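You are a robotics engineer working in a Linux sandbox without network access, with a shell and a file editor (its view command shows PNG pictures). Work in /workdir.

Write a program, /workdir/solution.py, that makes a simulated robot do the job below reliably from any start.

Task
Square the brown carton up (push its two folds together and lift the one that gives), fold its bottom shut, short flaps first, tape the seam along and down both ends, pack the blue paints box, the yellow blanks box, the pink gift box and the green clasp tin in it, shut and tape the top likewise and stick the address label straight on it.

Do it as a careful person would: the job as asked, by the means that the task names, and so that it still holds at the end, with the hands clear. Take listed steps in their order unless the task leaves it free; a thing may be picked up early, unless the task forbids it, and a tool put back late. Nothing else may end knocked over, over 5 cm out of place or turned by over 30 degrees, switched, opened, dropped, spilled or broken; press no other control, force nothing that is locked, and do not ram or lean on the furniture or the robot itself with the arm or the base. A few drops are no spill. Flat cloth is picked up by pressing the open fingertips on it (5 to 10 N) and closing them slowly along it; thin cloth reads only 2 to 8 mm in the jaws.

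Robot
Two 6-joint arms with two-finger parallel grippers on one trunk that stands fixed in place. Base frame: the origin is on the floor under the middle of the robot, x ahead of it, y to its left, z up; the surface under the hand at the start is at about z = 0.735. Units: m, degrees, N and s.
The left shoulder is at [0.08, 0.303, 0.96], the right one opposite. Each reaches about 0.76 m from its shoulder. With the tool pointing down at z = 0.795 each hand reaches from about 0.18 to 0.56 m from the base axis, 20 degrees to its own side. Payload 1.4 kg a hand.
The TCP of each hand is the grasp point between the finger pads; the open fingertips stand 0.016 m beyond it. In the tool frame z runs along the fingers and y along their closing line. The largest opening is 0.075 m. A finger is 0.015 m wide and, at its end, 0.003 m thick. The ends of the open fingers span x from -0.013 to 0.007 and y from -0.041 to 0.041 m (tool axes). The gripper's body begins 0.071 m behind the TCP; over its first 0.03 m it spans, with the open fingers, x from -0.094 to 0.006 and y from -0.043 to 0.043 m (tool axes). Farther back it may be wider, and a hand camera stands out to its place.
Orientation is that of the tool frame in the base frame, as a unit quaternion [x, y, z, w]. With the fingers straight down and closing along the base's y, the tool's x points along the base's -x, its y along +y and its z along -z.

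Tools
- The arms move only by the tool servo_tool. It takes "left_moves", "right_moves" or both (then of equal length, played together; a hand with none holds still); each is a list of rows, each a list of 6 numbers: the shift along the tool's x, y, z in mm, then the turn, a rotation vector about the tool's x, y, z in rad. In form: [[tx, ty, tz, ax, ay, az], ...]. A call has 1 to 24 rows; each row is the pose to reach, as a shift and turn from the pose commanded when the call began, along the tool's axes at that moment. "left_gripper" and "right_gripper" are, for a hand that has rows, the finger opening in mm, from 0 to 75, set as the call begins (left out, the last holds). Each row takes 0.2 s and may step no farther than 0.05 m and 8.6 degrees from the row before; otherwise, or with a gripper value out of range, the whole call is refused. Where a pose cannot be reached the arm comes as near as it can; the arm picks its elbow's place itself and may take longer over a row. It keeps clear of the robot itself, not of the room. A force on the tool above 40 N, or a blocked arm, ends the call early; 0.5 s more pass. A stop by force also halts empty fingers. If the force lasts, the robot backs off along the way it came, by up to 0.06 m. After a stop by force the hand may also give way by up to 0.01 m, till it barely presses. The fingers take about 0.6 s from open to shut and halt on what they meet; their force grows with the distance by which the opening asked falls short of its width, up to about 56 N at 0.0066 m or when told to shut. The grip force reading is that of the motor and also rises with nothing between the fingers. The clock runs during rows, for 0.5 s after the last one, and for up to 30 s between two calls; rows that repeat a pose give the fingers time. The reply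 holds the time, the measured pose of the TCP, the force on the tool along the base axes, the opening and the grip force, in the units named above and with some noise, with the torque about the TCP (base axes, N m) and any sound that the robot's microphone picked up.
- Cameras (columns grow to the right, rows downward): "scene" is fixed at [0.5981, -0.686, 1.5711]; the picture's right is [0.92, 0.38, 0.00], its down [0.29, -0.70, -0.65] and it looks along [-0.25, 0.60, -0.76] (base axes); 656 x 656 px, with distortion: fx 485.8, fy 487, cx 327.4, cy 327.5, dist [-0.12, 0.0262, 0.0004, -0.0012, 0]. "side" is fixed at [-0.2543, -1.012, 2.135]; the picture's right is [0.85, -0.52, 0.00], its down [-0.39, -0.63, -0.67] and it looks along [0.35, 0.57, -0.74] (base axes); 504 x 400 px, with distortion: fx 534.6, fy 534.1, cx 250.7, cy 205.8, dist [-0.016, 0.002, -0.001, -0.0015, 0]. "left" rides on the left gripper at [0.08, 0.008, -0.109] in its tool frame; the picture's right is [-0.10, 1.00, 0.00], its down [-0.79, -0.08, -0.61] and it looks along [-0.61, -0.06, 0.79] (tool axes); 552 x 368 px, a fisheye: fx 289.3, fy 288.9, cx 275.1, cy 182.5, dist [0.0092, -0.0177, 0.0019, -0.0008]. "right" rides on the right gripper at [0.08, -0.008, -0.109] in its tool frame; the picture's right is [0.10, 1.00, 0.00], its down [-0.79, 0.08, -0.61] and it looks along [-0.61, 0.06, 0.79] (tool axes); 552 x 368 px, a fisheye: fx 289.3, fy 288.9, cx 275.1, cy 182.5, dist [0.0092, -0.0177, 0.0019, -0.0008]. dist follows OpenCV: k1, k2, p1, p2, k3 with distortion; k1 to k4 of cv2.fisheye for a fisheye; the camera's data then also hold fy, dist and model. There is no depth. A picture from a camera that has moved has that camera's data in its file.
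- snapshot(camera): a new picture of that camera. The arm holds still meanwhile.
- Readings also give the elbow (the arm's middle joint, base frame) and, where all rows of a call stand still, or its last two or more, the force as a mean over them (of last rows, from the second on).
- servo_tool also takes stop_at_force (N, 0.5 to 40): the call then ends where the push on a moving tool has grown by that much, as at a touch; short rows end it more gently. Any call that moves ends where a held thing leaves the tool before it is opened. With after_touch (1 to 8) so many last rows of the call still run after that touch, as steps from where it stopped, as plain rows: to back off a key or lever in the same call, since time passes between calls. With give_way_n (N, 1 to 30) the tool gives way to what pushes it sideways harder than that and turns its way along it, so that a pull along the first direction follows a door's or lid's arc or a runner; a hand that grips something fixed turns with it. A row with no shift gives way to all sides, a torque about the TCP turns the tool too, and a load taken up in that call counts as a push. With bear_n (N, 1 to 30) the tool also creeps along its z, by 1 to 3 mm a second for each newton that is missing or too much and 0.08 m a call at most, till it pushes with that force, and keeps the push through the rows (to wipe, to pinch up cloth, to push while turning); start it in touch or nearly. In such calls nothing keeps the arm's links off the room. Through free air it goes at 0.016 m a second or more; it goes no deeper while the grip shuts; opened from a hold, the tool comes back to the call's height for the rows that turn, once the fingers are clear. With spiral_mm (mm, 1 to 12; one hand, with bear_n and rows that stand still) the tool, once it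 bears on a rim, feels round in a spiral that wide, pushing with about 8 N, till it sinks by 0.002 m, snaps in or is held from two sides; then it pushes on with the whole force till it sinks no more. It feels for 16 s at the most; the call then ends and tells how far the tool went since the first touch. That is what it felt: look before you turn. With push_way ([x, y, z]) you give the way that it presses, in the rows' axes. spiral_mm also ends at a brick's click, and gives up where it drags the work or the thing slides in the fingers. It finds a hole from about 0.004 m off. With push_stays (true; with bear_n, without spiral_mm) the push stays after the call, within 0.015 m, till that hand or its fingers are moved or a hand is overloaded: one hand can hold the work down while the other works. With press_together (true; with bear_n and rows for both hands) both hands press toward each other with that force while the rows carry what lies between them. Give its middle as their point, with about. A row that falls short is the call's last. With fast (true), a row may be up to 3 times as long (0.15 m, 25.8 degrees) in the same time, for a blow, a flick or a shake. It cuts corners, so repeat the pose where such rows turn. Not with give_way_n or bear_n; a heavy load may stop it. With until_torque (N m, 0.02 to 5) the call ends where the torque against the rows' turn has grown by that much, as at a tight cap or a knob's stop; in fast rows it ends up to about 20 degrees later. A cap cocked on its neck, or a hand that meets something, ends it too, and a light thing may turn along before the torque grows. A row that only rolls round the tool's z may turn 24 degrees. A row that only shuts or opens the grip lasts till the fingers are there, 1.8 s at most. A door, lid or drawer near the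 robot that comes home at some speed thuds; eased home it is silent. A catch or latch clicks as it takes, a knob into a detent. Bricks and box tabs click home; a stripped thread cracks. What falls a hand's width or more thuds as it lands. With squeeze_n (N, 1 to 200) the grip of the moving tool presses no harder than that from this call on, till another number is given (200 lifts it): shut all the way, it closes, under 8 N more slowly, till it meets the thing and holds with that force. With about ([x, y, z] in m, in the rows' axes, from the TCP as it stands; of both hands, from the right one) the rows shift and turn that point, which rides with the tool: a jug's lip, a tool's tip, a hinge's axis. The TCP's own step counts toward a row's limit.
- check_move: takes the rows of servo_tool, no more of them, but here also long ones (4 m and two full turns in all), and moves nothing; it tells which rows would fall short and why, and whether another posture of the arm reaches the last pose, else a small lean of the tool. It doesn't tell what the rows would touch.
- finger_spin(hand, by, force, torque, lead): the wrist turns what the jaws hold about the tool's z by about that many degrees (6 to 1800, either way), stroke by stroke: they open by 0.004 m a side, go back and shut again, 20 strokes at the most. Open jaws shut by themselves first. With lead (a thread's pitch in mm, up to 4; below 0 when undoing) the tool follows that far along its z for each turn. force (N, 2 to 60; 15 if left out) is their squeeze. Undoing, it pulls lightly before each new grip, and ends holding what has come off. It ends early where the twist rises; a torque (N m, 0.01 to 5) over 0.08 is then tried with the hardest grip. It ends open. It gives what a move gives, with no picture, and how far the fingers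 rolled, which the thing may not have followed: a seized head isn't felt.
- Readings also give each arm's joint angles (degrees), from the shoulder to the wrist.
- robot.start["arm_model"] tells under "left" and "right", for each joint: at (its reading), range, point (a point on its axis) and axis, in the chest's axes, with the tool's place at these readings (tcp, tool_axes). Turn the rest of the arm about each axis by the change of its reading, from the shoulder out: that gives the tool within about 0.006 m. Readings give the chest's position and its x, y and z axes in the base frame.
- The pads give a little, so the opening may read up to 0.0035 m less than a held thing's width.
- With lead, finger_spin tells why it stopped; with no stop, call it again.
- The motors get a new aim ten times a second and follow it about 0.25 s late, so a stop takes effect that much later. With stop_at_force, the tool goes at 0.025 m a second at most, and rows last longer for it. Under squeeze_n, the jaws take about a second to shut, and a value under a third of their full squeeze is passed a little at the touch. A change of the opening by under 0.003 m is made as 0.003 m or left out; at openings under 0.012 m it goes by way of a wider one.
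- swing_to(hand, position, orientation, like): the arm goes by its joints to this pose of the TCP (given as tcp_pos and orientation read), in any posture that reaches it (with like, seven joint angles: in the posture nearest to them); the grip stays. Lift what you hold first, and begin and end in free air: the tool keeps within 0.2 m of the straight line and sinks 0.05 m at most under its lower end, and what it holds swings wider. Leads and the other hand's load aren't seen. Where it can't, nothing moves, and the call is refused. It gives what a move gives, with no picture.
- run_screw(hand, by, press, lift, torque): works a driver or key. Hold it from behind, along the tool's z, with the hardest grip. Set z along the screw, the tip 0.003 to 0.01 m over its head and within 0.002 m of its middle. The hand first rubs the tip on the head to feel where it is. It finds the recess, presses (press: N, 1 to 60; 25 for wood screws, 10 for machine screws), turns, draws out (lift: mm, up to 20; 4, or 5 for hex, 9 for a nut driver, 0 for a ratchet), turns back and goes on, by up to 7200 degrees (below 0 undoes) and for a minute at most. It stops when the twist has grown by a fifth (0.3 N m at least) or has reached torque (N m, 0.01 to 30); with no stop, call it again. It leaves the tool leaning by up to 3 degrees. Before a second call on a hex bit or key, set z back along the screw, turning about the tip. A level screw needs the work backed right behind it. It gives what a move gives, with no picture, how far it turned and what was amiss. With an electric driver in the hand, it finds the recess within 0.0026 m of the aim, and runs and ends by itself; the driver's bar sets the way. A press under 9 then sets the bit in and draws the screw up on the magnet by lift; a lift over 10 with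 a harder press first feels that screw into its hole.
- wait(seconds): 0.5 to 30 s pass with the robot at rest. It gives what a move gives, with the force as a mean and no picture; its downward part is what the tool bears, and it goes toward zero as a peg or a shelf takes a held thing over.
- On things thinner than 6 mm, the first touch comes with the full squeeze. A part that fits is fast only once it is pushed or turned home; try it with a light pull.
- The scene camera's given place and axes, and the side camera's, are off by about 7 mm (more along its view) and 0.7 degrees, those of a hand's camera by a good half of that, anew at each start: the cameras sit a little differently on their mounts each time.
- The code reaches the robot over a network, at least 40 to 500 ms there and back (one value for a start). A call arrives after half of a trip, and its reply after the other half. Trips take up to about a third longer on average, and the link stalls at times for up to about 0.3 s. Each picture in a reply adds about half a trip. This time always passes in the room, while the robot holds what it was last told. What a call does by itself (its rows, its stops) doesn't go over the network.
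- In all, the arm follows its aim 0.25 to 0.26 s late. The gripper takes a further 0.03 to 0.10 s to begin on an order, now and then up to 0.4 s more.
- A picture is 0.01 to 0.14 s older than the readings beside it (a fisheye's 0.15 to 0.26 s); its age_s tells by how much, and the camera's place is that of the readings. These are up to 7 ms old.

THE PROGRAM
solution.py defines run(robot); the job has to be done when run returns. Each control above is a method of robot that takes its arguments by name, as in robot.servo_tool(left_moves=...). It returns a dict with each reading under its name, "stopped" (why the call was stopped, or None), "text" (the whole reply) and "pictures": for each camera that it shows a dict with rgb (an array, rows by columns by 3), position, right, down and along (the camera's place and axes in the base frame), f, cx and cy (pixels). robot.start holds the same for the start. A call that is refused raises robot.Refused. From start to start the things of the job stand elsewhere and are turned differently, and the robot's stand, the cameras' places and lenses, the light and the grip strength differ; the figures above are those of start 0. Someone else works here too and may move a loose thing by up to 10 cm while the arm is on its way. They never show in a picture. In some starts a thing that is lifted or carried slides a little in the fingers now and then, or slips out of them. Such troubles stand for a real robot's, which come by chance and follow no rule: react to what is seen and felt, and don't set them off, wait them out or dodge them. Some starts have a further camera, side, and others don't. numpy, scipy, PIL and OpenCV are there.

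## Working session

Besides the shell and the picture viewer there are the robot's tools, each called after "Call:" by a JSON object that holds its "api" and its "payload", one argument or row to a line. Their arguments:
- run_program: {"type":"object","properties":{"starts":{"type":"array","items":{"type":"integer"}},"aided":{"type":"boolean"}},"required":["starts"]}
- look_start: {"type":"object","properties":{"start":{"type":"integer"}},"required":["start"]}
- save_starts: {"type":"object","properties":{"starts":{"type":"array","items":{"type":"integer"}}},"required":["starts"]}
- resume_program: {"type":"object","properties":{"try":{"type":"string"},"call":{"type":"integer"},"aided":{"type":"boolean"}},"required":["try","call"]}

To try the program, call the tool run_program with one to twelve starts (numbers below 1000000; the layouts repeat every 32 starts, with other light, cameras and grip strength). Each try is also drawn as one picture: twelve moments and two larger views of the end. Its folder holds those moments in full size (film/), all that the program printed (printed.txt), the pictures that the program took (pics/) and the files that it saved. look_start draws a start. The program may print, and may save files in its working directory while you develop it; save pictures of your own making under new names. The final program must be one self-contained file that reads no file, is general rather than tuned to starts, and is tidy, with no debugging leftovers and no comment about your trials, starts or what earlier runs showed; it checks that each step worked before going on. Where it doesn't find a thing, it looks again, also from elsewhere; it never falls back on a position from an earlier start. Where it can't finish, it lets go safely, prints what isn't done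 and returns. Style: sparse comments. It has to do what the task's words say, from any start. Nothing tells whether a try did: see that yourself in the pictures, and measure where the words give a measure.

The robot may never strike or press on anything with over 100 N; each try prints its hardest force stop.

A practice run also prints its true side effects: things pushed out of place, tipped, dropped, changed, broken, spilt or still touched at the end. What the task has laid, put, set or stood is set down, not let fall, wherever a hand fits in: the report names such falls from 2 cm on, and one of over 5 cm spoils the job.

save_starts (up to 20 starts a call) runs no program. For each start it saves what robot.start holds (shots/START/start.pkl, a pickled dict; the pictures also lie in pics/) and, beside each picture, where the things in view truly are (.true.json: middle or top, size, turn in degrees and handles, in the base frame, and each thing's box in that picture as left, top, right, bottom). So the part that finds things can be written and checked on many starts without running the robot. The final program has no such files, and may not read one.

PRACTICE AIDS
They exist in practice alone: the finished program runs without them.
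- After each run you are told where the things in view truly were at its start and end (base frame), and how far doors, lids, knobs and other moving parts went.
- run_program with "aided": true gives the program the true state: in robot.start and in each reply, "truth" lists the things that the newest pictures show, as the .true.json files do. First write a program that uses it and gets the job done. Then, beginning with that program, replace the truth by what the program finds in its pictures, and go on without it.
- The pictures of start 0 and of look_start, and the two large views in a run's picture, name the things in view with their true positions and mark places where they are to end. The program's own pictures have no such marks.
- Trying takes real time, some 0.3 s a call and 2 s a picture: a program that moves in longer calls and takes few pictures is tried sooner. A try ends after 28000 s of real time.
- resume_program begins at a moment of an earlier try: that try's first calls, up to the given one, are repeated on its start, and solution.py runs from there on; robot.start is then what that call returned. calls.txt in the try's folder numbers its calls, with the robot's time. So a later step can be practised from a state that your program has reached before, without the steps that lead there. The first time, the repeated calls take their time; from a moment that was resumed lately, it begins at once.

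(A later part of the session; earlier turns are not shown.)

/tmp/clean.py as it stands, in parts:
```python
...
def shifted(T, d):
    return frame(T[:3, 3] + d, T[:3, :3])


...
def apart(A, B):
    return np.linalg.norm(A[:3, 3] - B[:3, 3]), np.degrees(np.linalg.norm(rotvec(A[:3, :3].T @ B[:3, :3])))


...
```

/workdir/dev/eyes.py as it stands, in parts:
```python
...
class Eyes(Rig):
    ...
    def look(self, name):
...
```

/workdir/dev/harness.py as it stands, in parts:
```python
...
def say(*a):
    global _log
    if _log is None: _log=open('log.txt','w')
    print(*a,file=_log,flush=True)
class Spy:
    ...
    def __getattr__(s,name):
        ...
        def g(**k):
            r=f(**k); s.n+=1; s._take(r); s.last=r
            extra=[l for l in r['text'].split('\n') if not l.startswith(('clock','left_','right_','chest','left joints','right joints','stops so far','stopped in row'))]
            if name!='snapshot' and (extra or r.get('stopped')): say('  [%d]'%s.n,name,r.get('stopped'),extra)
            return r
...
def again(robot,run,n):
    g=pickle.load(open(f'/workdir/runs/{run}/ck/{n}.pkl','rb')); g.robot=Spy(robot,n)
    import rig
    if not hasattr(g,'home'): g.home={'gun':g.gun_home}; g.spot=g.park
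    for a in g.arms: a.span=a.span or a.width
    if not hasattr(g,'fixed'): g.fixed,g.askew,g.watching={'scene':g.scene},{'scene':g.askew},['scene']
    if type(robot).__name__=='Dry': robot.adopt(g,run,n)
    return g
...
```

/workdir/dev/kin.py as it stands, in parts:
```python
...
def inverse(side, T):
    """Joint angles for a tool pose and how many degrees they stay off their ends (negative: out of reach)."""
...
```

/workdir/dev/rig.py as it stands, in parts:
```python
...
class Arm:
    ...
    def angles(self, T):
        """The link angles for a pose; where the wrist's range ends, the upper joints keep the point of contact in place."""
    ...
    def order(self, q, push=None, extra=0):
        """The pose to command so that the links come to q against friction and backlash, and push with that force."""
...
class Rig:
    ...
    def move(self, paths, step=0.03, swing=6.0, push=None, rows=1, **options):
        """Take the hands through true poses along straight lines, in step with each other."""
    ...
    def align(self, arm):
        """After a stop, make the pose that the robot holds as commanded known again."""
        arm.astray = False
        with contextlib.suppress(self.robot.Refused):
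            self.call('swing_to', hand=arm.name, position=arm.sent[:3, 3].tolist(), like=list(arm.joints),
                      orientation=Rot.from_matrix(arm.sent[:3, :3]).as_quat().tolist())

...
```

```bash
cd /workdir && ls runs/090_start43/pics runs/090_start43/film runs/090_start43/snaps | head -40; cat dev/eyes.py
```

```text
runs/090_start43/film:
00_0s.png
01_28s.png
02_59s.png
03_89s.png
04_127s.png
05_160s.png
06_190s.png
07_235s.png
08_298s.png
09_369s.png
10_456s.png
11_525s.png

runs/090_start43/pics:
400_scene.json
400_scene.png
401_right.json
401_right.png
402_left.json
402_left.png
403_side.json
403_side.png

runs/090_start43/snaps:
0358_scene.pkl
0358_scene.png
0359_right.pkl
0359_right.png
0360_left.pkl
0360_left.png
0361_side.pkl
0361_side.png
from things import *
import itertools
from scipy.optimize import least_squares
from harness import say, traceback, keep, Spy  #dbg

CAMERA_SPREAD = vec(7, 7, 12, 0.7, 0.7, 0.7)
TRUNK = np.array([(x, y, 0.92, 0.075) for x in (-0.04, 0.05) for y in np.linspace(-0.36, 0.36, 13)]
                 + [(0, 0, z, 0.05) for z in np.arange(1, 1.7, 0.05)])
TABLE_TOP = grid(np.linspace(0.25, 0.7, 10), np.linspace(-0.5, 0.5, 21), TABLE).reshape(-1, 3)
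# For each thing: the tint, height and size of the patch to look for, and by how many degrees it can be turned unnoticed.
SIGNS = {tint: (tint, size[2] / 2, 0.018, 0 if size[0] == size[1] else 180) for tint, size in GOODS.items()}
SIGNS.update(flat=('card', 0.01, 0.08, 360), gun=('red', 0.054, 0.025, 360), label=('white', LABEL_HIGH, 0.025, 360))
WORDS = {'flat': 'carton', 'gun': 'tape gun', 'label': 'address label', 'blue': 'blue paints box', 'yellow': 'yellow blanks box',
         'pink': 'pink gift box', 'green': 'green clasp tin'}


def loose(x):
    return frame((x[0], x[1], TABLE + x[3]), rz(x[2]) @ rx(x[4]) @ ry(x[5]))


def loose_numbers(T):
    yaw, a, b = Rot.from_matrix(T[:3, :3]).as_euler('ZXY', degrees=True)
    return vec(T[0, 3], T[1, 3], yaw, T[2, 3] - TABLE, a, b)


def from_above(pics, tint, points):
    """The mean match of a tint at each of these points, and whether any picture shows it."""
    flat = points.reshape(-1, 3)
    shown = np.array([pic.shows(flat) for pic in pics])
    match = sum(sample(pic.tint(tint), pic.pixel(flat)) * s for pic, s in zip(pics, shown)) / shown.sum(0).clip(1)
    return match.reshape(points.shape[:2]), shown.any(0).reshape(points.shape[:2])


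class Eyes(Rig):
    """The rig with its cameras, and where they last saw each thing as x, y and yaw."""

    def __init__(self, robot):
        super().__init__(robot)
        pictures = robot.start['pictures']
        self.fixed = {name: View(pictures[name]).T for name in ('scene', 'side') if name in pictures}
        self.askew, self.watching = {name: np.zeros(6) for name in self.fixed}, ['scene']
        self.mounts = {arm: inv(arm.read) @ View(pictures[arm.name]).T for arm in self.arms}
        self.casts, self.seen, self.home = {}, {}, {}
        self.near, self.right, self.left = 0.2, -0.7, 0.7

    def bulk(self, arm, q):
        joints = forward(arm.side, q)[1]
        return np.vstack([arm.shape()(q), np.c_[np.linspace(joints[0], joints[2], 8), np.full(8, 0.04)]]) + (0, 0, 0, 0.012)

    def look(self, name):
        data = self.call('snapshot', camera=name)['pictures'][name]
        own = next((arm for arm in self.arms if arm.name == name), None)
        blind = [self.bulk(arm, arm.link(arm.motor, arm.way)) for arm in self.arms if arm is not own] + [TRUNK]
        if own:
            blind.append(placed(own.pose, np.vstack([hand_balls(own.width)[:30], own.cargo])) + (0, 0, 0, 0.002))
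            T = own.pose @ self.mounts[own] @ twist(own.error[19:] * MM_DEG)
        else:
            T = self.fixed[name] @ twist(self.askew[name] * MM_DEG)
        pic = Picture(data, T, np.vstack(blind), self.casts.get(name))
        self.casts[name] = pic.cast
        self.robot.saw(name, pic)  #dbg
        return pic

    def overview(self):
        """A picture from each of the fixed cameras that are known to agree."""
        return [self.look(name) for name in self.watching]

    def stand_aside(self, points, arms):
        """Draw these arms back to where they hide least of the points from the fixed cameras."""
        goals = {}
        for arm in arms:
            def cost(q):
                balls = self.bulk(arm, q)
                hidden = sum(behind(T[:3, 3], points, balls).mean() * share for T, share in zip(self.fixed.values(), (1, 0.4)))
                return hidden + 3e-4 * abs(q[0] - arm.aim[0]) + 10 * (self.space.ruler()(balls[:-9]) < 0.01)

            q = min((vec(arm.side * h, -12, 101, 78, 0, 0) for h in (0, 30, 60, 90, 110)), key=cost)
            if np.abs(q - arm.aim).max() > 5:
                goals[arm] = arm.stand(arm.error) @ forward(arm.side, q)[0]
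        if goals:
            self.travel(goals)

    def roomy(self, arm, width=None, without=()):
        """A test of whether a pose is in reach by so many degrees and free by so many metres."""
        ruler, balls, other = self.space.ruler(without, TABLE - 1), arm.shape(width), self.other(arm).balls()

        def test(T, room, gap):
            if arm.room(T) < room:
                return False
            spheres = balls(arm.angles(T))
            return min(ruler(spheres), arm_gap(spheres, other)) > gap and (spheres[:, 2] - spheres[:, 3]).min() > TABLE
        return test

    def find(self, name, pics, lie=FLAT):
        """Search all the table for a thing."""
        tint, high, size, period = SIGNS[name]
        if lie is not FLAT:
            high, period = at(lie, BULK[name][0][0])[2], period or 180
        points = grid(np.arange(self.near, self.near + 0.6, 0.01), np.arange(self.right, self.left, 0.01), TABLE + high)

        def blurred(tint, by):
            return cv2.GaussianBlur(from_above(pics, tint, points)[0], (0, 0), by * size / 0.01)

        score = blurred(tint, 1) * blurred('dark', 2) if name == 'label' else blurred(tint, 1) - blurred(tint, 2)
        peaks = np.nonzero((score == cv2.dilate(score, np.ones((7, 7)))) & (score > 0.3 * score.max()) & (score > 0.01))
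        shape, fits = SHAPES[name].posed(lambda x: planar(x) @ lie), []
        for p in points[peaks][np.argsort(-score[peaks])[:3]]:
            for first in (0, 180)[:1 + (period > 180)]:
                x = seek(pics, shape, vec(p[0], p[1], first), 0.025 + size / 2, range(-90, 90, 12) if period else (0,))
                fits += [self.refit(name, pics, x + (0, 0, flip), 0.012, lie) for flip in (0, 180)[:1 + (name == 'flat')]]
        return max(fits, key=lambda fit: fit.count * fit.support, default=None)

    def refit(self, name, pics, x, shift, lie=FLAT):
        shape, turns = SHAPES[name].posed(lambda x: planar(x) @ lie), SIGNS[name][3] > 0 or lie is not FLAT
        if 'carton' in self.space:
            pics = [pic.screened(filling(self.space['carton'])) for pic in pics]
        fit = Fit(pics, shape, seek(pics, shape, x, shift, (-8, -4, 0, 4, 8) if turns else (0,)), (0.02, 0.02, 10 * turns))
        fit.lie = lie
        return fit

    def viewpoints(self, arm, target, count):
        """Poses as unlike each other as may be from which a hand's camera sees the target."""
        chance, roomy, poses = np.random.default_rng(1), self.roomy(arm), []
        for _ in range(1500):
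            R = rz(chance.uniform(-130, 130)) @ ry(chance.uniform(-60, 15)) @ rx(chance.uniform(-35, 35)) @ DOWN
            eye = target - R @ unit((-0.4, 0, 0.92)) * chance.uniform(0.24, 0.34)
            T = frame(eye - R @ self.mounts[arm][:3, 3], R)
            if eye[2] - target[2] > 0.19 and roomy(T, 8, 0.025):
                poses.append(T)
        angles = np.array([arm.angles(T) for T in poses]) * (1, 1, 1, 1, 1, 0.5)
        chosen = [int(np.argmin(np.abs(angles - angles.mean(0)).sum(1)))] if poses else []
        while 0 < len(chosen) < min(count, len(poses)):
            chosen.append(int(cdist(angles, angles[chosen]).min(1).argmax()))
        return [poses[i] for i in chosen]

    def sighting(self, name, arm=None):
        """Where a camera makes the flat carton appear, with the whitening for that."""
        pic, shape = self.look(name), SHAPES['flat'].posed(loose)
        x = seek([pic], shape, np.r_[self.seen['flat'], 0, 0, 0], 0.06, range(-9, 10, 3))
        x = x if arm else seek([pic], shape, x, 0.025, (-3, 0, 3))
        fit = Fit([pic], shape, x, (0.03, 0.03, 5, 0.02, 4, 4), (14, 9, 6, 4, 3, 2.5) if arm else (6, 4, 3, 2.5))
        say('  sighting', name, fit.x, round(fit.support, 2), fit.count)  #dbg
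        if fit.support < 0.55 or fit.count < (50 if arm else 30):
            return []
        floor = vec(1e-3, 1e-3, 0.25, 1e-3, 0.3, 0.3) * (1 if arm else 0.5)
        white = np.linalg.inv(np.linalg.cholesky(np.linalg.inv(fit.sureness + 1e-6 * np.eye(6)) + np.diag(floor ** 2)))
        return [(name, pic.T, (arm.motor, arm.way) if arm else None, fit.x, white)]

    def adjust(self, sightings):
        """Settle the errors of arms and cameras so that all sightings agree on the flat carton."""
        arms, cameras = {arm.name: arm for arm in self.arms}, len(self.fixed)
        means, spreads = np.r_[ERROR_MEAN, ERROR_MEAN, np.zeros(6 * cameras)], np.r_[ERROR_SPREAD, ERROR_SPREAD, np.tile(CAMERA_SPREAD, cameras)]

        def errors(z):
            return dict(zip([*arms, *self.fixed], np.split(means + z[3:] * spreads, np.cumsum([len(ERROR_MEAN)] * 2 + [6]))))

        def misses(z):
            e, carton, out = errors(z), planar(z[:3]), [z[3:]]
            for name, assumed, joints, x, white in sightings:
                if joints:
                    T = arms[name].hand(*joints, e[name]) @ self.mounts[arms[name]] @ twist(e[name][19:] * MM_DEG)
                else:
                    T = self.fixed[name] @ twist(e[name] * MM_DEG)
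                d = loose_numbers(assumed @ inv(T) @ carton) - x
                d = white @ np.r_[d[:2], wrap(d[2]), d[3:]]
                out.append(d / (1 + d @ d / 30) ** 0.25)
            return np.concatenate(out)

        z = least_squares(misses, np.r_[self.seen['flat'], np.zeros(len(spreads))], x_scale='jac', max_nfev=12).x
        say('  adjusted', z[:3], 'misses', np.linalg.norm(misses(z)[len(spreads):].reshape(-1, 6), axis=1).round(1), 'prior', (z[3:] ** 2).sum().round())  #dbg
        self.seen['flat'], self.space['flat'] = z[:3], bulk_of('flat', z[:3])
        self.askew, self.watching = errors(z), [sighting[0] for sighting in sightings if sighting[0] in self.fixed]
        for arm in self.arms:
            arm.error = self.askew.pop(arm.name)
            arm.aim = arm.link(arm.motor, arm.way)

    def measure_table(self, pics):
        """Find the table's edges, and fence off the wall at its left end."""
        xs, ys = np.arange(0.1, 0.95, 0.005), np.arange(-0.8, 0.8, 0.005)
        table, shown = from_above(pics, 'table', grid(xs, ys, TABLE))

        def extent(values, axis):
            bare = (table.sum(axis) > 0.3 * shown.sum(axis)) & (shown.sum(axis) > 12)
            return values[cv2.morphologyEx(bare.astype(np.uint8), cv2.MORPH_OPEN, np.ones((5, 1))).ravel() > 0][[0, -1]]

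        self.near, (self.right, self.left) = extent(xs, 1)[0], extent(ys, 0)
        if self.near < 0.17:
            # The floor has the table's colour, but not its brightness.
            points = grid(xs[12:64], ys[60:-60], TABLE)
            greys = [np.log(sample(pic.grey, pic.pixel(points))) for pic in pics]
            self.near = xs[13 + sum(np.abs(grey[3:] - grey[:-3]).clip(0, 0.15).sum(1) for grey in greys).argmax()]
        self.space['wall'] = [(frame((0.5, self.left + 0.1, 1)), (1, 0.1, 1))]

    def fence_board(self, pic):
        """Fence off the board at the back of the table, whose foot lies just before its lowest row of drawings."""
        points = grid(np.arange(self.near + 0.3, 0.95, 0.005), np.arange(-0.4, 0.4, 0.005), TABLE)
        prints = points[from_above([pic], 'card', points)[0] > 0.3]
        known, rays = stacked([box for name, x in self.seen.items() for box in bulk_of(name, x)]), pic.T[:3, 3] - prints
        for high in (0, 0.03, 0.06):
            free = box_gaps(prints + rays * high / rays[:, 2:], *known) > 0.018
            prints, rays = prints[free], rays[free]
        prints = prints[(cdist(prints, prints) < 0.012).sum(1) > 9]
        board, half = frame((self.near + 0.42, 0, TABLE)), 0.4
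        if len(prints) > 60:
            first = prints[np.argsort(prints[:, 0])[:len(prints) // 2]].mean(0)
            R = max((rz(a) for a in range(-16, 17, 2)), key=lambda R: ((prints - first) @ R)[:, 0].min())
            depth, across, _ = (prints @ R).T
            row = across[depth < depth.min() + 0.04]
            board, half = frame(R @ (depth.min() - 0.025, (row.min() + row.max()) / 2, TABLE), R), max(0.23, 0.42 - np.ptp(row) / 2 - 0.03)
        self.space['board'] = [(board @ frame(R=ry(15)) @ frame((0.1, 0, 0.15)), (0.1, half, 0.17))]

    def note_down(self, name, fit, least=0.6, shown=0.55):
        """Keep what was seen of a thing if enough of its outline bears it out."""
        if fit is None or fit.support < least or fit.count < 25 or fit.shown < shown:
            say('  not', name, fit and (fit.x, round(fit.support, 2), fit.count, round(fit.shown, 2)))  #dbg
            return False
        self.seen[name], self.space[name] = vec(*fit.x[:2], wrap(fit.x[2])), bulk_of(name, fit.x, fit.lie)
        self.robot.judge(name, fit)  #dbg
        return True

    def peer(self, arm, target):
        """A picture from the hand's camera, taken from as nearly above the target as the arm can get."""
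        roomy, best = self.roomy(arm), (-np.inf, None)
        facing = heading(target - (0.06, 0.3 * arm.side, 0))
        for yaw, pitch, off, far in itertools.product((0, -30, 30), (-15, 0, 15, 30), (15, 28, 42), (0.27, 0.34)):
            R = down(facing + yaw, pitch)
            T = frame(target - R @ (ry(-off)[:, 2] * far + self.mounts[arm][:3, 3]), R)
            if roomy(T, 5, 0.03):
                best = max(best, (-abs(pitch + off) - abs(yaw) / 4 - 100 * far + min(off, 28), T), key=lambda b: b[0])
        if best[1] is None:
            return None
        self.travel({arm: best[1]})
        self.settle(arm, tolerance=1)
        return self.look(arm.name)

    def glances(self, pics, hints):
        """Pictures of the fixed cameras, together and singly, then also of the hands' from the hinted places and all round."""
        yield pics
        yield from ([pic] for pic in pics if len(pics) > 1)
        for x, y in hints[::-1] + [(self.near + x, y) for y in (0.35, 0.1, -0.15, -0.4) for x in (0.1, 0.3)]:
            arm = self.L if y > 0 else self.R
            pic = None if arm.held or arm.push.any() else self.peer(arm, vec(x, y, TABLE))
            if pic:
                yield [pic]
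                self.stand_aside(vec(x, y, TABLE)[None], [arm])
                yield self.overview()

    def search(self, name, pics=None, lies=(FLAT,)):
        """Find a thing wherever it is, and tell in which of these ways it lies."""
        hints = [self.seen[name][:2]] if name in self.seen else []
        for group in self.glances(pics or self.overview(), hints):
            fits = [fit for fit in (self.find(name, group, lie) for lie in lies) if fit]
            fit = max(fits, key=lambda fit: fit.count * fit.support ** 2 * (1 + 0.15 * (fit.lie is FLAT)), default=None)
            len(lies) > 1 and say('  lies', *['%.2f/%d' % (f.support, f.count) for f in fits])  #dbg
            if self.note_down(name, fit, *(0.7, 0.4) if name in GOODS and not group[0].fisheye else (0.58, 0.55)):
                return fit.lie
            if fit and fit.count > 5 and all(np.hypot(*(fit.x[:2] - hint)) > 0.05 for hint in hints):
                hints.append(fit.x[:2])
        raise Failure(f'the {WORDS[name]} cannot be found')

    def get_bearings(self):
        """Learn the errors of arms and cameras from views of the flat carton, then find everything."""
        self.space['unknown'] = [(frame((0.6, 0, TABLE)), (0.42, 1, 0.095)), (frame((0.75, 0, 1)), (0.13, 0.4, 0.1))]
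        self.space['wall'] = [(frame((0.5, 0.6, 1)), (1, 0.1, 1))]
        self.stand_aside(TABLE_TOP, self.arms)
        fits = {name: self.find('flat', [self.look(name)]) for name in self.fixed}
        self.watching = [max(fits, key=lambda name: fits[name].support * fits[name].shown + 0.2 * (name == 'scene') if fits[name] else 0)]
        self.search('flat')
        sightings = [sighting for name in self.fixed for sighting in self.sighting(name)]
        for arm in self.arms:
            for T in self.viewpoints(arm, vec(*self.seen['flat'][:2], TABLE), 9):
                self.travel({arm: T})
                self.settle(arm, tolerance=1)
                sightings += self.sighting(arm.name, arm)
            self.stand_aside(TABLE_TOP, [arm])
        before = self.seen['flat']
        self.search('flat')
        if np.abs((self.seen['flat'] - before) / (0.005, 0.005, 1.5)).max() > 1:
            raise Failure('the carton was moved')
        if any(sum(s[0] in names for s in sightings) < least for names, least in ((self.fixed, 1), (['left'], 3), (['right'], 3))):
            raise Failure('the cameras do not see the carton')
        self.adjust(sightings)
        pics = self.overview()
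        self.measure_table(pics)
        for name in ('label', 'gun', *GOODS):
            self.search(name, pics)
        self.fence_board(pics[0])
        del self.space['unknown']
```

```bash
cd /workdir && cat > solution.py <<'E'
import sys; sys.path.insert(0,'/workdir/dev')
from work import *
from harness import *
@guarded
def run(robot):
    g=again(robot,'090_start43',361); R=g.R
    def st(t): r=g.robot.last; say(t,r['right_tcp_pos'],r['right_joint angles'],r['right_ft_force'],r['right_moment'],'cmd',inverse(-1,R.sent)[0].round(1))
    g.align(R); st('aligned')
    try:
        g.move({R:shifted(R.goal,(0,-0.04,-0.02))},push={R:NONE}); st('back')
        for k in range(14):
            g.move({R:up(R.goal,0.006)},rows=2); st(k)
    except Failure as e:
        st('stop'); say(g.robot.last['text'])
    g.look('scene'); g.look('side')
E
```

```text
(no output)
```

Call:
{"api": "resume_program", "payload": {
  "try": "090_start43",
  "call": 361,
  "aided": true
}}

```text
start 43: the program ran to its end; ended at 529 s after 5 calls; force stops 0; side effects: order back bottom is still touched; order gun is still touched; order gun does not stay where it was left; picture: runs/091_start43/film.png
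truly, at the start (base frame, m): brown carton middle [0.295, 0.013, 0.737], turned -86.0 degrees; blue paints box middle [0.349, 0.197, 0.754], turned -11.0 degrees; brown carton inside top [0.251, 0.01, 0.813], turned -86.0 degrees; yellow blanks box middle [0.243, 0.219, 0.752], turned 103.0 degrees; pink gift box middle [0.292, 0.339, 0.749], turned 42.0 degrees; green clasp tin middle [0.435, -0.545, 0.752], turned 89.0 degrees; address label middle [0.591, 0.17, 0.81], turned -78.0 degrees; brown carton back wall middle [0.305, -0.136, 0.746], turned to 178.0 degrees (shut 90.0, open 0.0); brown carton back bottom flap middle [0.216, -0.142, 0.746], turned to 0.0 degrees (shut 90.0, open 0.0); brown carton right wall middle [0.307, -0.172, 0.739], turned to 2.0 degrees (shut 90.0, open 0.0); brown carton right bottom flap middle [0.222, -0.177, 0.739], turned to -0.0 degrees (shut 90.0, open 0.0); brown carton back top flap middle [0.393, -0.131, 0.746], turned to 0.0 degrees (shut 90.0, open 0.0); brown carton front bottom flap middle [0.207, 0.007, 0.737], turned to 0.0 degrees (shut 90.0, open 0.0); brown carton left wall middle [0.293, 0.048, 0.743], turned to 2.0 degrees (shut 90.0, open 0.0); brown carton left bottom flap middle [0.208, 0.043, 0.743], turned to 0.0 degrees (shut 90.0, open 0.0); brown carton right top flap middle [0.392, -0.166, 0.739], turned to -0.0 degrees (shut 90.0, open 0.0)
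truly, at the end (base frame, m): brown carton middle [0.525, 0.034, 0.861], turned 115.0 degrees; blue paints box middle [0.453, 0.37, 0.754], turned 10.0 degrees; brown carton inside top [0.455, 0.002, 0.906], turned 115.0 degrees; yellow blanks box middle [0.243, 0.222, 0.752], turned 95.0 degrees; pink gift box middle [0.292, 0.339, 0.749], turned 42.0 degrees; green clasp tin middle [0.435, -0.545, 0.752], turned 89.0 degrees; address label middle [0.591, 0.17, 0.81], turned -78.0 degrees; brown carton right bottom flap middle [0.424, 0.069, 0.907], turned to 92.1 degrees (shut 90.0, open 0.0); brown carton front bottom flap middle [0.49, 0.018, 0.912], turned to 90.1 degrees (shut 90.0, open 0.0); brown carton right wall middle [0.408, 0.103, 0.861], turned to 89.7 degrees (shut 90.0, open 0.0); red tape gun middle [0.539, -0.232, 1.009], turned 120.0 degrees; brown carton back bottom flap middle [0.42, -0.014, 0.912], turned to 90.4 degrees (shut 90.0, open 0.0); brown carton back wall middle [0.385, -0.03, 0.861], turned to 90.3 degrees (shut 90.0, open 0.0); brown carton right top flap middle [0.408, 0.103, 0.777], turned to -0.0 degrees (shut 90.0, open 0.0); brown carton front top flap middle [0.524, 0.034, 0.773], turned to 1.9 degrees (shut 90.0, open 0.0); brown carton back top flap middle [0.387, -0.029, 0.773], turned to 3.4 degrees (shut 90.0, open 0.0)
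truly, parts that move: brown carton back wall turns from 90 (shut) to 0 (open) degrees: 178 at the start, 90.2 to 178 on the way, 90.3 at the end; brown carton back bottom flap turns from 90 (shut) to 0 (open) degrees: 0 at the start, 0 to 90.5 on the way, 90.4 at the end; brown carton right wall turns from 90 (shut) to 0 (open) degrees: 2 at the start, 2 to 89.8 on the way, 89.7 at the end; brown carton right bottom flap turns from 90 (shut) to 0 (open) degrees: -0 at the start, -0 to 92.3 on the way, 92.1 at the end; brown carton back top flap turns from 90 (shut) to 0 (open) degrees: 0 at the start, 0 to 3.4 on the way, 3.4 at the end; brown carton front bottom flap turns from 90 (shut) to 0 (open) degrees: 0 at the start, 0 to 90.2 on the way, 90.1 at the end; brown carton left wall turns from 90 (shut) to 0 (open) degrees: 2 at the start, 2 to 2 on the way, 2 at the end; brown carton left bottom flap turns from 90 (shut) to 0 (open) degrees: 0 at the start, 0 to 92.2 on the way, 92 at the end
```

```bash
cd /workdir && cut -c1-260 runs/091_start43/log.txt | head -50
```

```text
aligned [0.5356, -0.1931, 1.1167] [4.3, -0.1, 0.0, 125.6, -42.5, 70.0, 19.2] [0.2, -1.0, -1.2] [0.07, 0.02, 0.06] cmd [  4.3  -0.1 125.6 -42.8  20.7  19.3]
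back [0.5369, -0.2359, 1.0881] [-2.8, 2.3, 0.0, 129.3, -47.9, 63.5, 19.4] [1.0, 0.9, -1.8] [-0.03, -0.03, -0.04] cmd [ -3.3   1.8 128.8 -54.9  28.5  20.9]
  [364] servo_tool stopped in row 2 (right hand): the arm was blocked; the commanded pose is now the measured one []
STOP stopped in row 2 (right hand): the arm was blocked; the commanded pose is now the measured one
stop [0.5359, -0.2322, 1.0958] [-2.8, 1.5, 0.0, 127.6, -44.5, 62.1, 19.7] [-0.4, 0.4, -1.8] [0.01, -0.14, -0.02] cmd [ -2.8   1.4 127.5 -44.5  27.8  19.8]
clock: 528.0
left_tcp_pos: [0.4324, 0.0584, 0.9358]
left_orientation: [0.556, 0.778, -0.143, 0.254]
left_ft_force: [-0.4, -0.3, 0.7]
left_moment: [0.01, 0.05, 0.04]
left_grip_width: 0.0414
left_grasp_force: 0.1
left_joint angles: [29.3, 20.1, 0.0, 94.0, 37.3, 71.1, -37.0]
left_elbow: [0.156, 0.246, 1.2081]
right_tcp_pos: [0.5359, -0.2322, 1.0958]
right_orientation: [-0.047, 0.675, 0.266, 0.687]
right_ft_force: [-0.4, 0.4, -1.8]
right_moment: [0.01, -0.14, -0.02]
right_grip_width: 0.0219
right_grasp_force: 50.8
right_joint angles: [-2.8, 1.5, 0.0, 127.6, -44.5, 62.1, 19.7]
right_elbow: [0.0869, -0.301, 1.2242]
right joints allow a turn about the tool's z of: [90.0, -130.0]
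chest position: [-0.0, -0.0, 0.9601]
chest axes: [[1.0, 0.0, -0.0001], [0.0, 1.0, 0.0], [0.0001, 0.0, 1.0]]
stops so far: 2
stopped in row 2 (right hand): the arm was blocked; the commanded pose is now the measured one
real time 9
```

```bash
cd /workdir && for r in 089_start49 089_start51 089_start63 082_start138 082_start141 072_start99 072_start104 075_start225 075_start201; do echo $r; grep "lay_strip.* r " runs/$r/trace.txt | sed -n '1p;7,9p' | cut -c1-170; done; grep -n "lay_strip.* r " runs/089_start43/trace.txt | head -3 | cut -c1-170
```

```text
089_start49
266 266 tape_end/lay_strip/travel r 16 ok q [ -5.   8. 116. -34.  29.  26.] dq [ 0.2 -0.1 -0.3  0.8 -0.3 -1.3] push [0. 0. 0.] P [-0.7 -0.4  1.6] F [ 4.6  0.7 -3. ] w 0.0
272 272 lay_strip/roll/move r 5 ok q [  3.   5. 125. -41.  21.  20.] dq [ 0.4 -0.3 -0.4 -0.6  0.2  0. ] push [-2.2  5.   0.5] P [-3.3  3.6  0.9] F [ 2.7 -4.6 -8.3] w 0.02
273 273 lay_strip/roll/move r 3 ok q [  3.   4. 123. -37.  21.  20.] dq [ 1.3 -0.6  0.1 -0.5  1.7  2.7] push [-1.4  3.2  0.5] P [-2.1 -0.9  1.2] F [-0.4 -0.1 -7.2] w 0.02
274 274 lay_strip/roll/move r 4 ok q [  7.   1. 123. -35.  17.  20.] dq [ 0.3  0.3 -0.2  0.1  1.   0.5] push [-0.2  0.5 -2. ] P [ 0.  -0.2 -1.8] F [ 4.  -0.3 -3. ] w 0.02
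089_start51
343 343 tape_end/lay_strip/travel r 23 ok q [ -9.   0. 125. -35.  35.  25.] dq [ 0.1  0.1 -0.  -0.3 -0.2 -1.3] push [0. 0. 0.] P [-0.9 -0.3  1.3] F [ 4.9  0.  -2.5] w 0.0
349 349 lay_strip/roll/move r 3 ok q [ -1.   1. 139. -50.  27.  22.] dq [ 0.4 -0.2  0.1  0.5 -0.1 -0.2] push [-2.4  4.9  0.5] P [-3.5  3.4  1.9] F [ 2.3 -4.8 -7.9] w 0.02
350 350 lay_strip/roll/move r 5 ok q [ -1.  -3. 135. -41.  27.  22.] dq [ 0.4  0.2 -0.2 -0.3 -0.1  0.2] push [-2.4  4.9  0.5] P [-4.   2.9  1.7] F [ 2.6 -4.3 -7.8] w 0.02
351 351 lay_strip/roll/move r 3 ok q [ -0.  -5. 133. -37.  26.  22.] dq [ 1.1 -0.5 -0.5 -0.2  0.9  2.3] push [-1.5  3.1  0.5] P [-2.7 -0.8  1.2] F [-0.8 -0.9 -6.4] w 0.02
089_start63
278 279 tape_end/lay_strip/travel r 22 ok q [ -5.   4. 121. -35.  30.  25.] dq [ 0.2 -0.9  0.3  0.8 -0.  -1.2] push [0. 0. 0.] P [-0.5 -0.3  1.2] F [ 4.2  0.  -3.2] w 0.0
285 285 lay_strip/roll/move r 5 ok q [  3.   2. 130. -41.  22.  21.] dq [ 0.6  0.2 -0.5 -0.7  0.2  0.2] push [-2.3  5.   0.5] P [-4.2  2.6  1.7] F [ 1.6 -5.2 -7.5] w 0.02
286 286 lay_strip/roll/move r 3 ok q [  3.   0. 128. -38.  22.  21.] dq [ 1.3 -0.5 -0.3 -1.   0.6  2. ] push [-1.5  3.2  0.5] P [-3.7 -1.6  1.9] F [ 0.8 -0.3 -6.1] w 0.02
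287 287 lay_strip/roll/move r 3 ok q [  7.  -2. 128. -35.  18.  21.] dq [ 0.5  0.3 -0.4 -0.3  0.7  0.6] push [-0.2  0.5 -2. ] P [-0.9 -1.3 -1.1] F [ 1.2 -1.4 -5.2] w 0.02
082_start138
243 243 tape_end/lay_strip/travel r 16 ok q [ -5.   6. 119. -34.  30.  25.] dq [ 0.1 -0.5  0.2  0.9 -0.1 -1.2] push [0. 0. 0.] P [-0.7 -0.   1.2] F [ 4.6  0.3 -2.8] w 0.0
249 249 lay_strip/roll/move r 3 ok q [  3.   8. 132. -49.  23.  22.] dq [ 0.5 -0.  -0.2  0.1  0.2 -0.1] push [-2.4  5.   0.5] P [-4.1  2.9  1.9] F [ 0.5 -4.2 -8. ] w 0.02
250 250 lay_strip/roll/move r 5 ok q [  3.   4. 128. -40.  23.  22.] dq [ 0.6 -0.4 -0.3  0.1  0.1 -0.1] push [-2.4  5.   0.5] P [-4.1  2.9  1.7] F [ 1.7 -4.7 -7.9] w 0.02
251 251 lay_strip/roll/move r 3 ok q [  3.   2. 126. -37.  22.  22.] dq [ 0.9 -0.5 -0.7 -0.4  0.4  0.9] push [-1.5  3.2  0.5] P [-3.4  0.3  1.3] F [ 1.1 -1.6 -5.7] w 0.02
082_start141
257 257 tape_end/lay_strip/travel r 16 ok q [ -5.   6. 118. -34.  30.  26.] dq [-0.1 -0.2 -0.6  0.1  0.5 -0.2] push [0. 0. 0.] P [ 0.4  0.6 -0.4] F [ 5.1  0.6 -3.7] w 0.0
263 263 lay_strip/roll/move r 5 ok q [  3.   4. 127. -40.  22.  21.] dq [ 0.7 -0.3 -0.8  0.2  0.2 -0.2] push [-2.3  5.   0.5] P [-3.8  2.9  1.8] F [ 1.7 -4.6 -7.3] w 0.02
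264 264 lay_strip/roll/move r 3 ok q [  3.   2. 125. -37.  22.  21.] dq [ 1.4 -0.5 -1.3  0.7  0.9  2. ] push [-1.5  3.2  0.5] P [-3.  -1.4  2.3] F [ 0.1  0.2 -7. ] w 0.02
265 265 lay_strip/roll/move r 3 ok q [  7.  -0. 125. -34.  18.  21.] dq [ 0.1  0.3 -1.3  1.1  1.   0.3] push [-0.2  0.5 -2. ] P [ 0.7  0.7 -2.4] F [ 2.6 -0.3 -4.7] w 0.02
072_start99
222 223 tape_end/lay_strip/travel r 20 ok q [ -4.   6. 118. -35.  27.  26.] dq [-0.1 -0.4  0.2 -0.3  0.4 -0.9] push [0. 0. 0.] P [ 0.6  0.8 -0.2] F [ 5.2  0.6 -2.2] w 0.0
229 229 lay_strip/roll/move r 3 ok q [  4.   8. 131. -49.  19.  22.] dq [ 0.5 -0.2 -0.3 -0.1  0.2 -0.1] push [-2.2  5.1  0.5] P [-3.   3.6  1.6] F [ 2.1 -5.8 -8.3] w 0.02
230 230 lay_strip/roll/move r 5 ok q [  4.   4. 127. -41.  19.  22.] dq [ 0.7 -0.1 -0.6 -0.4  0.2 -0.1] push [-2.2  5.1  0.5] P [-3.4  3.   1.9] F [ 1.4 -4.4 -8. ] w 0.02
231 231 lay_strip/roll/move r 3 ok q [  4.   3. 125. -38.  19.  22.] dq [ 1.2 -0.4 -0.6  0.1  1.8  3.3] push [-1.4  3.2  0.5] P [-1.3 -0.4  0.8] F [-0.2 -0.2 -7.2] w 0.02
072_start104
334 334 tape_end/lay_strip/travel r 12 ok q [ -5.   3. 121. -33.  29.  25.] dq [ 0.2 -0.2  0.2 -0.4 -0.2  0.5] push [0. 0. 0.] P [-0.6 -0.9  0.3] F [ 5.3 -1.1 -2.5] w 0.0
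340 340 lay_strip/roll/move r 3 ok q [  3.   5. 134. -48.  21.  21.] dq [ 0.5  0.1 -0.4 -0.1  0.1 -0.2] push [-2.2  5.   0.5] P [-3.7  2.9  2.1] F [ 2.4 -4.1 -7.7] w 0.02
341 341 lay_strip/roll/move r 5 ok q [  3.   1. 129. -40.  21.  21.] dq [ 0.6 -0.2 -0.2 -0.7  0.1 -0.2] push [-2.2  5.   0.5] P [-3.8  2.9  1.8] F [ 1.9 -4.5 -8.3] w 0.02
342 342 lay_strip/roll/move r 3 ok q [  4.  -1. 127. -36.  20.  21.] dq [ 1.4 -0.6 -0.5 -0.1  1.3  2.6] push [-1.4  3.2  0.5] P [-2.6 -1.6  1.8] F [ 0.6  0.3 -7.1] w 0.02
075_start225
243 244 tape_end/lay_strip/travel r 15 ok q [ -4.   9. 114. -32.  28.  25.] dq [ 0.  -0.3  0.2 -0.4  0.   0.5] push [0. 0. 0.] P [ 0.1 -0.1 -0.4] F [ 4.9 -1.3 -3.7] w 0.0
250 250 lay_strip/roll/move r 5 ok q [  4.   7. 123. -39.  21.  20.] dq [ 0.6 -0.4 -0.7 -0.4  0.4  0.1] push [-2.3  5.   0.5] P [-2.9  3.7  1. ] F [ 2.1 -4.5 -7.3] w 0.02
251 251 lay_strip/roll/move r 3 ok q [  4.   5. 121. -36.  20.  20.] dq [ 1.3 -0.4 -0.7 -0.1  1.8  2.8] push [-1.5  3.2  0.5] P [-1.5 -0.4  0.9] F [ 0.2 -1.  -7.9] w 0.02
252 252 lay_strip/roll/move r 4 ok q [  8.   3. 122. -33.  17.  20.] dq [-0.   0.5 -0.8  0.4  1.4  0.7] push [-0.2  0.5 -2. ] P [ 1.   1.  -3.1] F [ 4.2 -0.6 -3.9] w 0.02
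075_start201
212 213 tape_end/lay_strip/travel r 26 ok q [ -5.   3. 122. -35.  30.  26.] dq [ 0.1  0.1  0.2  0.5  0.  -1.2] push [0. 0. 0.] P [-0.4 -0.1  1.4] F [ 0.2  1.1 -1.8] w 0.0
219 219 lay_strip/roll/move r 3 ok q [  3.   5. 135. -50.  22.  22.] dq [ 0.4 -0.3  0.  -0.   0.3 -0.3] push [-2.3  5.   0.5] P [-3.   4.   1.2] F [ 2.2 -4.1 -7.9] w 0.02
220 220 lay_strip/roll/move r 5 ok q [  3.   1. 131. -41.  22.  22.] dq [ 0.4 -0.2 -0.4 -0.1  0.2 -0.2] push [-2.3  5.   0.5] P [-3.2  3.8  1.3] F [ 3.3 -4.  -8.2] w 0.02
221 221 lay_strip/roll/move r 3 ok q [  3.  -1. 129. -38.  21.  22.] dq [ 1.3 -0.4 -0.5  0.8  1.8  2.7] push [-1.5  3.2  0.5] P [-1.6 -0.6  1.5] F [ 0.4 -0.3 -6.7] w 0.02
359:349 350 tape_end/lay_strip/travel r 19 ok q [ -5.   5. 119. -35.  29.  26.] dq [ 0.2 -0.2 -0.6  0.7 -0.1 -1.4] push [0. 0. 0.] P [-1.2 -0.6  1.6] F [-5.7 -0.5 -5.1] w
360:351 351 lay_strip/roll/move r 3 ok q [ -2.   9. 130. -49.  26.  23.] dq [ 0.3  0.4  0.   1.3 -0.2  0.1] push [0. 0. 0.] P [-1.1 -1.5  1.9] F [ 0.8 -0.5 -2.1] w 0.0219
362:352 352 lay_strip/roll/move r 4 ok q [  3.   7. 132. -50.  21.  23.] dq [-0.2  0.5 -0.1 -1.4 -0.4 -1. ] push [-0.4  0.9  0. ] P [-1.6  1.1  0.1] F [ 6.2 -2.6 -4.8] w 
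```

```bash
cd /workdir && cat > solution.py <<'E'
import sys; sys.path.insert(0,'/workdir/dev')
from work import *
from harness import *
@guarded
def run(robot):
    g=again(robot,'090_start43',361); R=g.R
    def st(t,cmd): r=g.robot.last; say(t,r['right_tcp_pos'],R.motor.round(1),'cmd-meas',(inverse(-1,cmd)[0]-R.motor).round(1),vec(*apart(cmd,R.read)).round(3),r['right_ft_force'])
    def go(t,d,rows=2):
        T=shifted(R.goal,d); aim=R.angles(T)
        import copy; c=copy.copy(R); cmd=c.order(aim)
        try: g.move({R:T},rows=rows); st(t,cmd)
        except Failure as e: st(t+' STOP',cmd); g.align(R)
    g.align(R)
    go('back',(0,-0.04,-0.02)); go('back',(0,-0.04,0))
    for k in range(3): go('up',(0,0,0.006))
    go('in',(-0.07,0,0))
    for k in range(3): go('up',(0,0,0.006))
    for k in range(3): go('down',(0,0,-0.006))
    go('side',(0.03,-0.1,-0.02))
    for k in range(3): go('up',(0,0,0.006))
    go('side',(0.03,0.1,0))
    R.weight=2
    for k in range(3): go('up light',(0,0,0.006))
    R.weight=8
    for k in range(3): go('up heavy',(0,0,0.006))
    g.look('scene'); g.look('side')
E
sed -i "s/    r=f(\*\*k); s.n+=1/    r=f(**k); s.n+=1/" dev/harness.py
```

```text
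(no output)
```

Call:
{"api": "resume_program", "payload": {
  "try": "090_start43",
  "call": 361
}}

```text
start 43: the program ran to its end; ended at 553 s after 27 calls; force stops 0; side effects: order back bottom is still touched; picture: runs/092_start43/film.png
truly, at the start (base frame, m): brown carton middle [0.295, 0.013, 0.737], turned -86.0 degrees; blue paints box middle [0.349, 0.197, 0.754], turned -11.0 degrees; brown carton inside top [0.251, 0.01, 0.813], turned -86.0 degrees; yellow blanks box middle [0.243, 0.219, 0.752], turned 103.0 degrees; pink gift box middle [0.292, 0.339, 0.749], turned 42.0 degrees; green clasp tin middle [0.435, -0.545, 0.752], turned 89.0 degrees; address label middle [0.591, 0.17, 0.81], turned -78.0 degrees; brown carton back wall middle [0.305, -0.136, 0.746], turned to 178.0 degrees (shut 90.0, open 0.0); brown carton back bottom flap middle [0.216, -0.142, 0.746], turned to 0.0 degrees (shut 90.0, open 0.0); brown carton right wall middle [0.307, -0.172, 0.739], turned to 2.0 degrees (shut 90.0, open 0.0); brown carton right bottom flap middle [0.222, -0.177, 0.739], turned to -0.0 degrees (shut 90.0, open 0.0); brown carton back top flap middle [0.393, -0.131, 0.746], turned to 0.0 degrees (shut 90.0, open 0.0); brown carton front bottom flap middle [0.207, 0.007, 0.737], turned to 0.0 degrees (shut 90.0, open 0.0); brown carton left wall middle [0.293, 0.048, 0.743], turned to 2.0 degrees (shut 90.0, open 0.0); brown carton left bottom flap middle [0.208, 0.043, 0.743], turned to 0.0 degrees (shut 90.0, open 0.0); brown carton right top flap middle [0.392, -0.166, 0.739], turned to -0.0 degrees (shut 90.0, open 0.0)
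truly, at the end (base frame, m): brown carton middle [0.525, 0.034, 0.861], turned 115.0 degrees; blue paints box middle [0.453, 0.37, 0.754], turned 10.0 degrees; brown carton inside top [0.456, 0.002, 0.906], turned 115.0 degrees; yellow blanks box middle [0.243, 0.222, 0.752], turned 95.0 degrees; pink gift box middle [0.292, 0.339, 0.749], turned 42.0 degrees; green clasp tin middle [0.435, -0.545, 0.752], turned 89.0 degrees; address label middle [0.591, 0.17, 0.81], turned -78.0 degrees; brown carton right bottom flap middle [0.424, 0.069, 0.907], turned to 91.5 degrees (shut 90.0, open 0.0); brown carton front bottom flap middle [0.49, 0.018, 0.912], turned to 89.9 degrees (shut 90.0, open 0.0); brown carton right wall middle [0.408, 0.103, 0.861], turned to 89.7 degrees (shut 90.0, open 0.0); brown carton back bottom flap middle [0.42, -0.014, 0.912], turned to 90.3 degrees (shut 90.0, open 0.0); brown carton back wall middle [0.386, -0.03, 0.861], turned to 90.3 degrees (shut 90.0, open 0.0); brown carton left bottom flap middle [0.487, -0.065, 0.907], turned to 92.0 degrees (shut 90.0, open 0.0); brown carton right top flap middle [0.408, 0.103, 0.777], turned to -0.0 degrees (shut 90.0, open 0.0); brown carton front top flap middle [0.524, 0.034, 0.773], turned to 1.6 degrees (shut 90.0, open 0.0); brown carton back top flap middle [0.387, -0.03, 0.773], turned to 2.2 degrees (shut 90.0, open 0.0)
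truly, parts that move: brown carton back wall turns from 90 (shut) to 0 (open) degrees: 178 at the start, 90.3 to 178 on the way, 90.3 at the end; brown carton back bottom flap turns from 90 (shut) to 0 (open) degrees: 0 at the start, 0 to 90.5 on the way, 90.3 at the end; brown carton right wall turns from 90 (shut) to 0 (open) degrees: 2 at the start, 2 to 89.7 on the way, 89.7 at the end; brown carton right bottom flap turns from 90 (shut) to 0 (open) degrees: -0 at the start, -0 to 92.3 on the way, 91.5 at the end; brown carton back top flap turns from 90 (shut) to 0 (open) degrees: 0 at the start, 0 to 2.4 on the way, 2.2 at the end; brown carton front bottom flap turns from 90 (shut) to 0 (open) degrees: 0 at the start, 0 to 90.1 on the way, 89.9 at the end; brown carton left wall turns from 90 (shut) to 0 (open) degrees: 2 at the start, 2 to 2 on the way, 2 at the end; brown carton left bottom flap turns from 90 (shut) to 0 (open) degrees: 0 at the start, 0 to 92.2 on the way, 92 at the end
```

```bash
cd /workdir && grep -v "^STOP" runs/092_start43/log.txt | cut -c1-200 | head -50
```

```text
back [0.5369, -0.2359, 1.0881] [ -2.8   2.3 129.3 -47.9  26.5  19.4] cmd-meas [-0.5 -0.5 -0.5 -7.   2.   1.5] [0.035 7.578] [1.0, 0.9, -1.8]
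back [0.5381, -0.2758, 1.1019] [ -9.8   3.  127.3 -49.2  33.7  20.2] cmd-meas [-0.4 -0.2 -2.6 -5.5  1.7  1.2] [0.04  7.763] [-5.0, -0.3, -3.8]
up [0.5367, -0.2735, 1.1032] [ -9.8   2.4 126.4 -46.6  34.8  20.3] cmd-meas [-0.4 -3.2 -2.6 -3.3  0.6  1.1] [0.058 8.584] [0.5, -0.9, -8.0]
up [0.5361, -0.2736, 1.1112] [ -9.9   1.7 125.6 -45.5  34.9  20.3] cmd-meas [-0.3 -3.1 -2.7 -2.9  0.5  1.1] [0.056 8.137] [-0.3, 0.4, -8.0]
up [0.5368, -0.2737, 1.1173] [ -9.9   1.3 124.5 -44.1  35.   20.3] cmd-meas [-0.3 -3.3 -2.6 -2.9  0.4  1.1] [0.056 8.199] [0.2, 0.3, -7.3]
in [0.4639, -0.2709, 1.1091] [-12.  -14.9 139.6 -41.9  36.9  20.4] cmd-meas [-0.8 -2.3 -0.7 -2.8  1.1  1.1] [0.03  5.054] [3.9, -0.6, -3.1]
up [0.4649, -0.2716, 1.1227] [-12.1 -15.6 137.6 -40.2  37.2  20.4] cmd-meas [-0.7 -2.1 -3.1 -2.9  0.8  1.1] [0.048 7.39 ] [0.5, 0.0, -8.2]
up [0.4657, -0.2721, 1.1267] [-12.1 -15.8 136.4 -38.3  37.2  20.4] cmd-meas [-0.7 -2.4 -3.  -3.2  0.8  1.1] [0.05  7.909] [-0.2, 0.3, -8.0]
  [371] servo_tool None ['heard: snap']
up [0.465, -0.2727, 1.1348] [-12.4 -16.4 135.1 -36.7  37.5  20.4] cmd-meas [-0.4 -2.2 -2.8 -3.3  0.5  1.1] [0.048 7.642] [0.7, 0.6, -8.0]
down [0.4637, -0.2726, 1.1236] [-12.4 -15.9 137.1 -38.8  37.7  20.4] cmd-meas [-0.4 -0.3 -0.4 -6.   0.3  1.1] [0.025 5.898] [-0.7, 0.2, -1.8]
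down [0.4643, -0.2728, 1.1168] [-12.5 -15.3 138.2 -40.5  37.7  20.4] cmd-meas [-0.3 -0.1 -0.4 -5.8  0.2  1.1] [0.024 5.717] [-0.1, 1.7, -0.8]
down [0.4646, -0.2732, 1.1118] [-12.5 -14.7 138.9 -41.7  37.7  20.4] cmd-meas [-0.2 -0.2  0.  -6.2  0.2  1.1] [0.023 5.792] [0.2, 0.9, -1.9]
side [0.4952, -0.3776, 1.0883] [-29.    2.3 129.4 -50.1  53.3  21.2] cmd-meas [ 0.  -0.1 -2.9 -4.7  0.8  1. ] [0.035 7.093] [-3.8, 1.9, -4.8]
up [0.4954, -0.3765, 1.0956] [-28.9   1.7 128.1 -48.   53.7  21.2] cmd-meas [-0.1 -3.  -2.5 -2.3  0.4  1. ] [0.045 6.991] [-1.0, 0.7, -7.6]
up [0.4962, -0.3766, 1.1027] [-28.9   1.1 127.  -46.3  53.7  21.2] cmd-meas [-0.1 -3.1 -2.3 -2.5  0.4  1. ] [0.044 6.921] [1.2, 0.2, -7.3]
up [0.4951, -0.3763, 1.1079] [-28.9   0.3 126.4 -45.   53.7  21.2] cmd-meas [-0.1 -2.8 -2.6 -2.3  0.4  1. ] [0.045 7.031] [-0.1, -0.4, -7.3]
side [0.5244, -0.2681, 1.1086] [ -9.5  -0.8 127.9 -44.6  35.3  19.6] cmd-meas [ 0.3 -3.  -0.2 -2.8 -1.5 -0.1] [0.036 6.4  ] [-3.6, 0.2, -6.9]
  [380] servo_tool stopped in row 2 (right hand): the held thing left the tool; the commanded pose is now the measured one ['heard: thud']
up light STOP [0.5242, -0.2697, 1.1324] [ -9.5  -2.5 125.6 -42.5  34.7  19.3] cmd-meas [ 0.2 -0.9 -1.2 -0.8 -0.8 -0.3] [0.019 3.118] [-0.1, -0.9, -2.2]
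up light [0.5209, -0.2686, 1.1605] [ -9.4  -4.4 123.7 -42.2  34.7  19.3] cmd-meas [-0.1 -0.5 -1.4  0.4  0.   0.3] [0.013 1.282] [-0.2, 0.3, -3.0]
up light [0.5219, -0.269, 1.1648] [ -9.5  -4.4 122.9 -41.8  34.7  19.3] cmd-meas [-0.  -0.9 -1.6  1.5  0.1  0.3] [0.015 0.948] [-0.9, -0.1, -1.9]
up heavy [0.5133, -0.2677, 1.2214] [ -9.5  -6.6 119.3 -45.   34.6  19.9] cmd-meas [-0.1 -1.3 -1.6 -0.2 -0.1  0.7] [0.023 2.608] [-0.7, -0.2, -1.6]
up heavy [0.5126, -0.2686, 1.2306] [ -9.7  -6.8 118.3 -44.9  34.6  20. ] cmd-meas [ 0.1 -1.4 -1.7  1.2 -0.   0.6] [0.021 1.608] [0.9, -0.5, -2.9]
up heavy [0.5111, -0.2685, 1.2399] [ -9.7  -7.2 116.9 -43.7  34.6  20. ] cmd-meas [ 0.1 -1.3 -1.4  1.4  0.   0.6] [0.017 1.184] [0.6, -0.3, -2.4]
real time 54
```

```bash
cd /workdir && cat > solution.py <<'E'
import sys; sys.path.insert(0,'/workdir/dev')
from work import *
from harness import *
@guarded
def run(robot):
    g=again(robot,'090_start43',361); R=g.R
    def st(t,cmd): r=g.robot.last; say(t,r['clock'],r['right_tcp_pos'],R.motor.round(1),'cmd-meas',(inverse(-1,cmd)[0]-R.motor).round(1),vec(*apart(cmd,R.read)).round(3),r['right_ft_force'])
    def go(t,d,rows=2):
        T=shifted(R.goal,d); aim=R.angles(T)
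        import copy; c=copy.copy(R); cmd=c.order(aim)
        try: g.move({R:T},rows=rows); st(t,cmd)
        except Failure as e: st(t+' STOP',cmd)
    g.align(R)
    go('back',(0,-0.04,-0.02))
    for k in range(5): go('up',(0,0,0.006))
    go('down',(0,0,-0.03))
    go('up',(0,0,0.006),8)
    go('up',(0,0,0.03),8)
    go('down',(0,-0.04,-0.036))
    for k in range(2): go('up',(0,0,0.006))
    go('down',(-0.06,0.04,-0.012))
    for k in range(2): go('up',(0,0,0.006))
E
```

```text
(no output)
```

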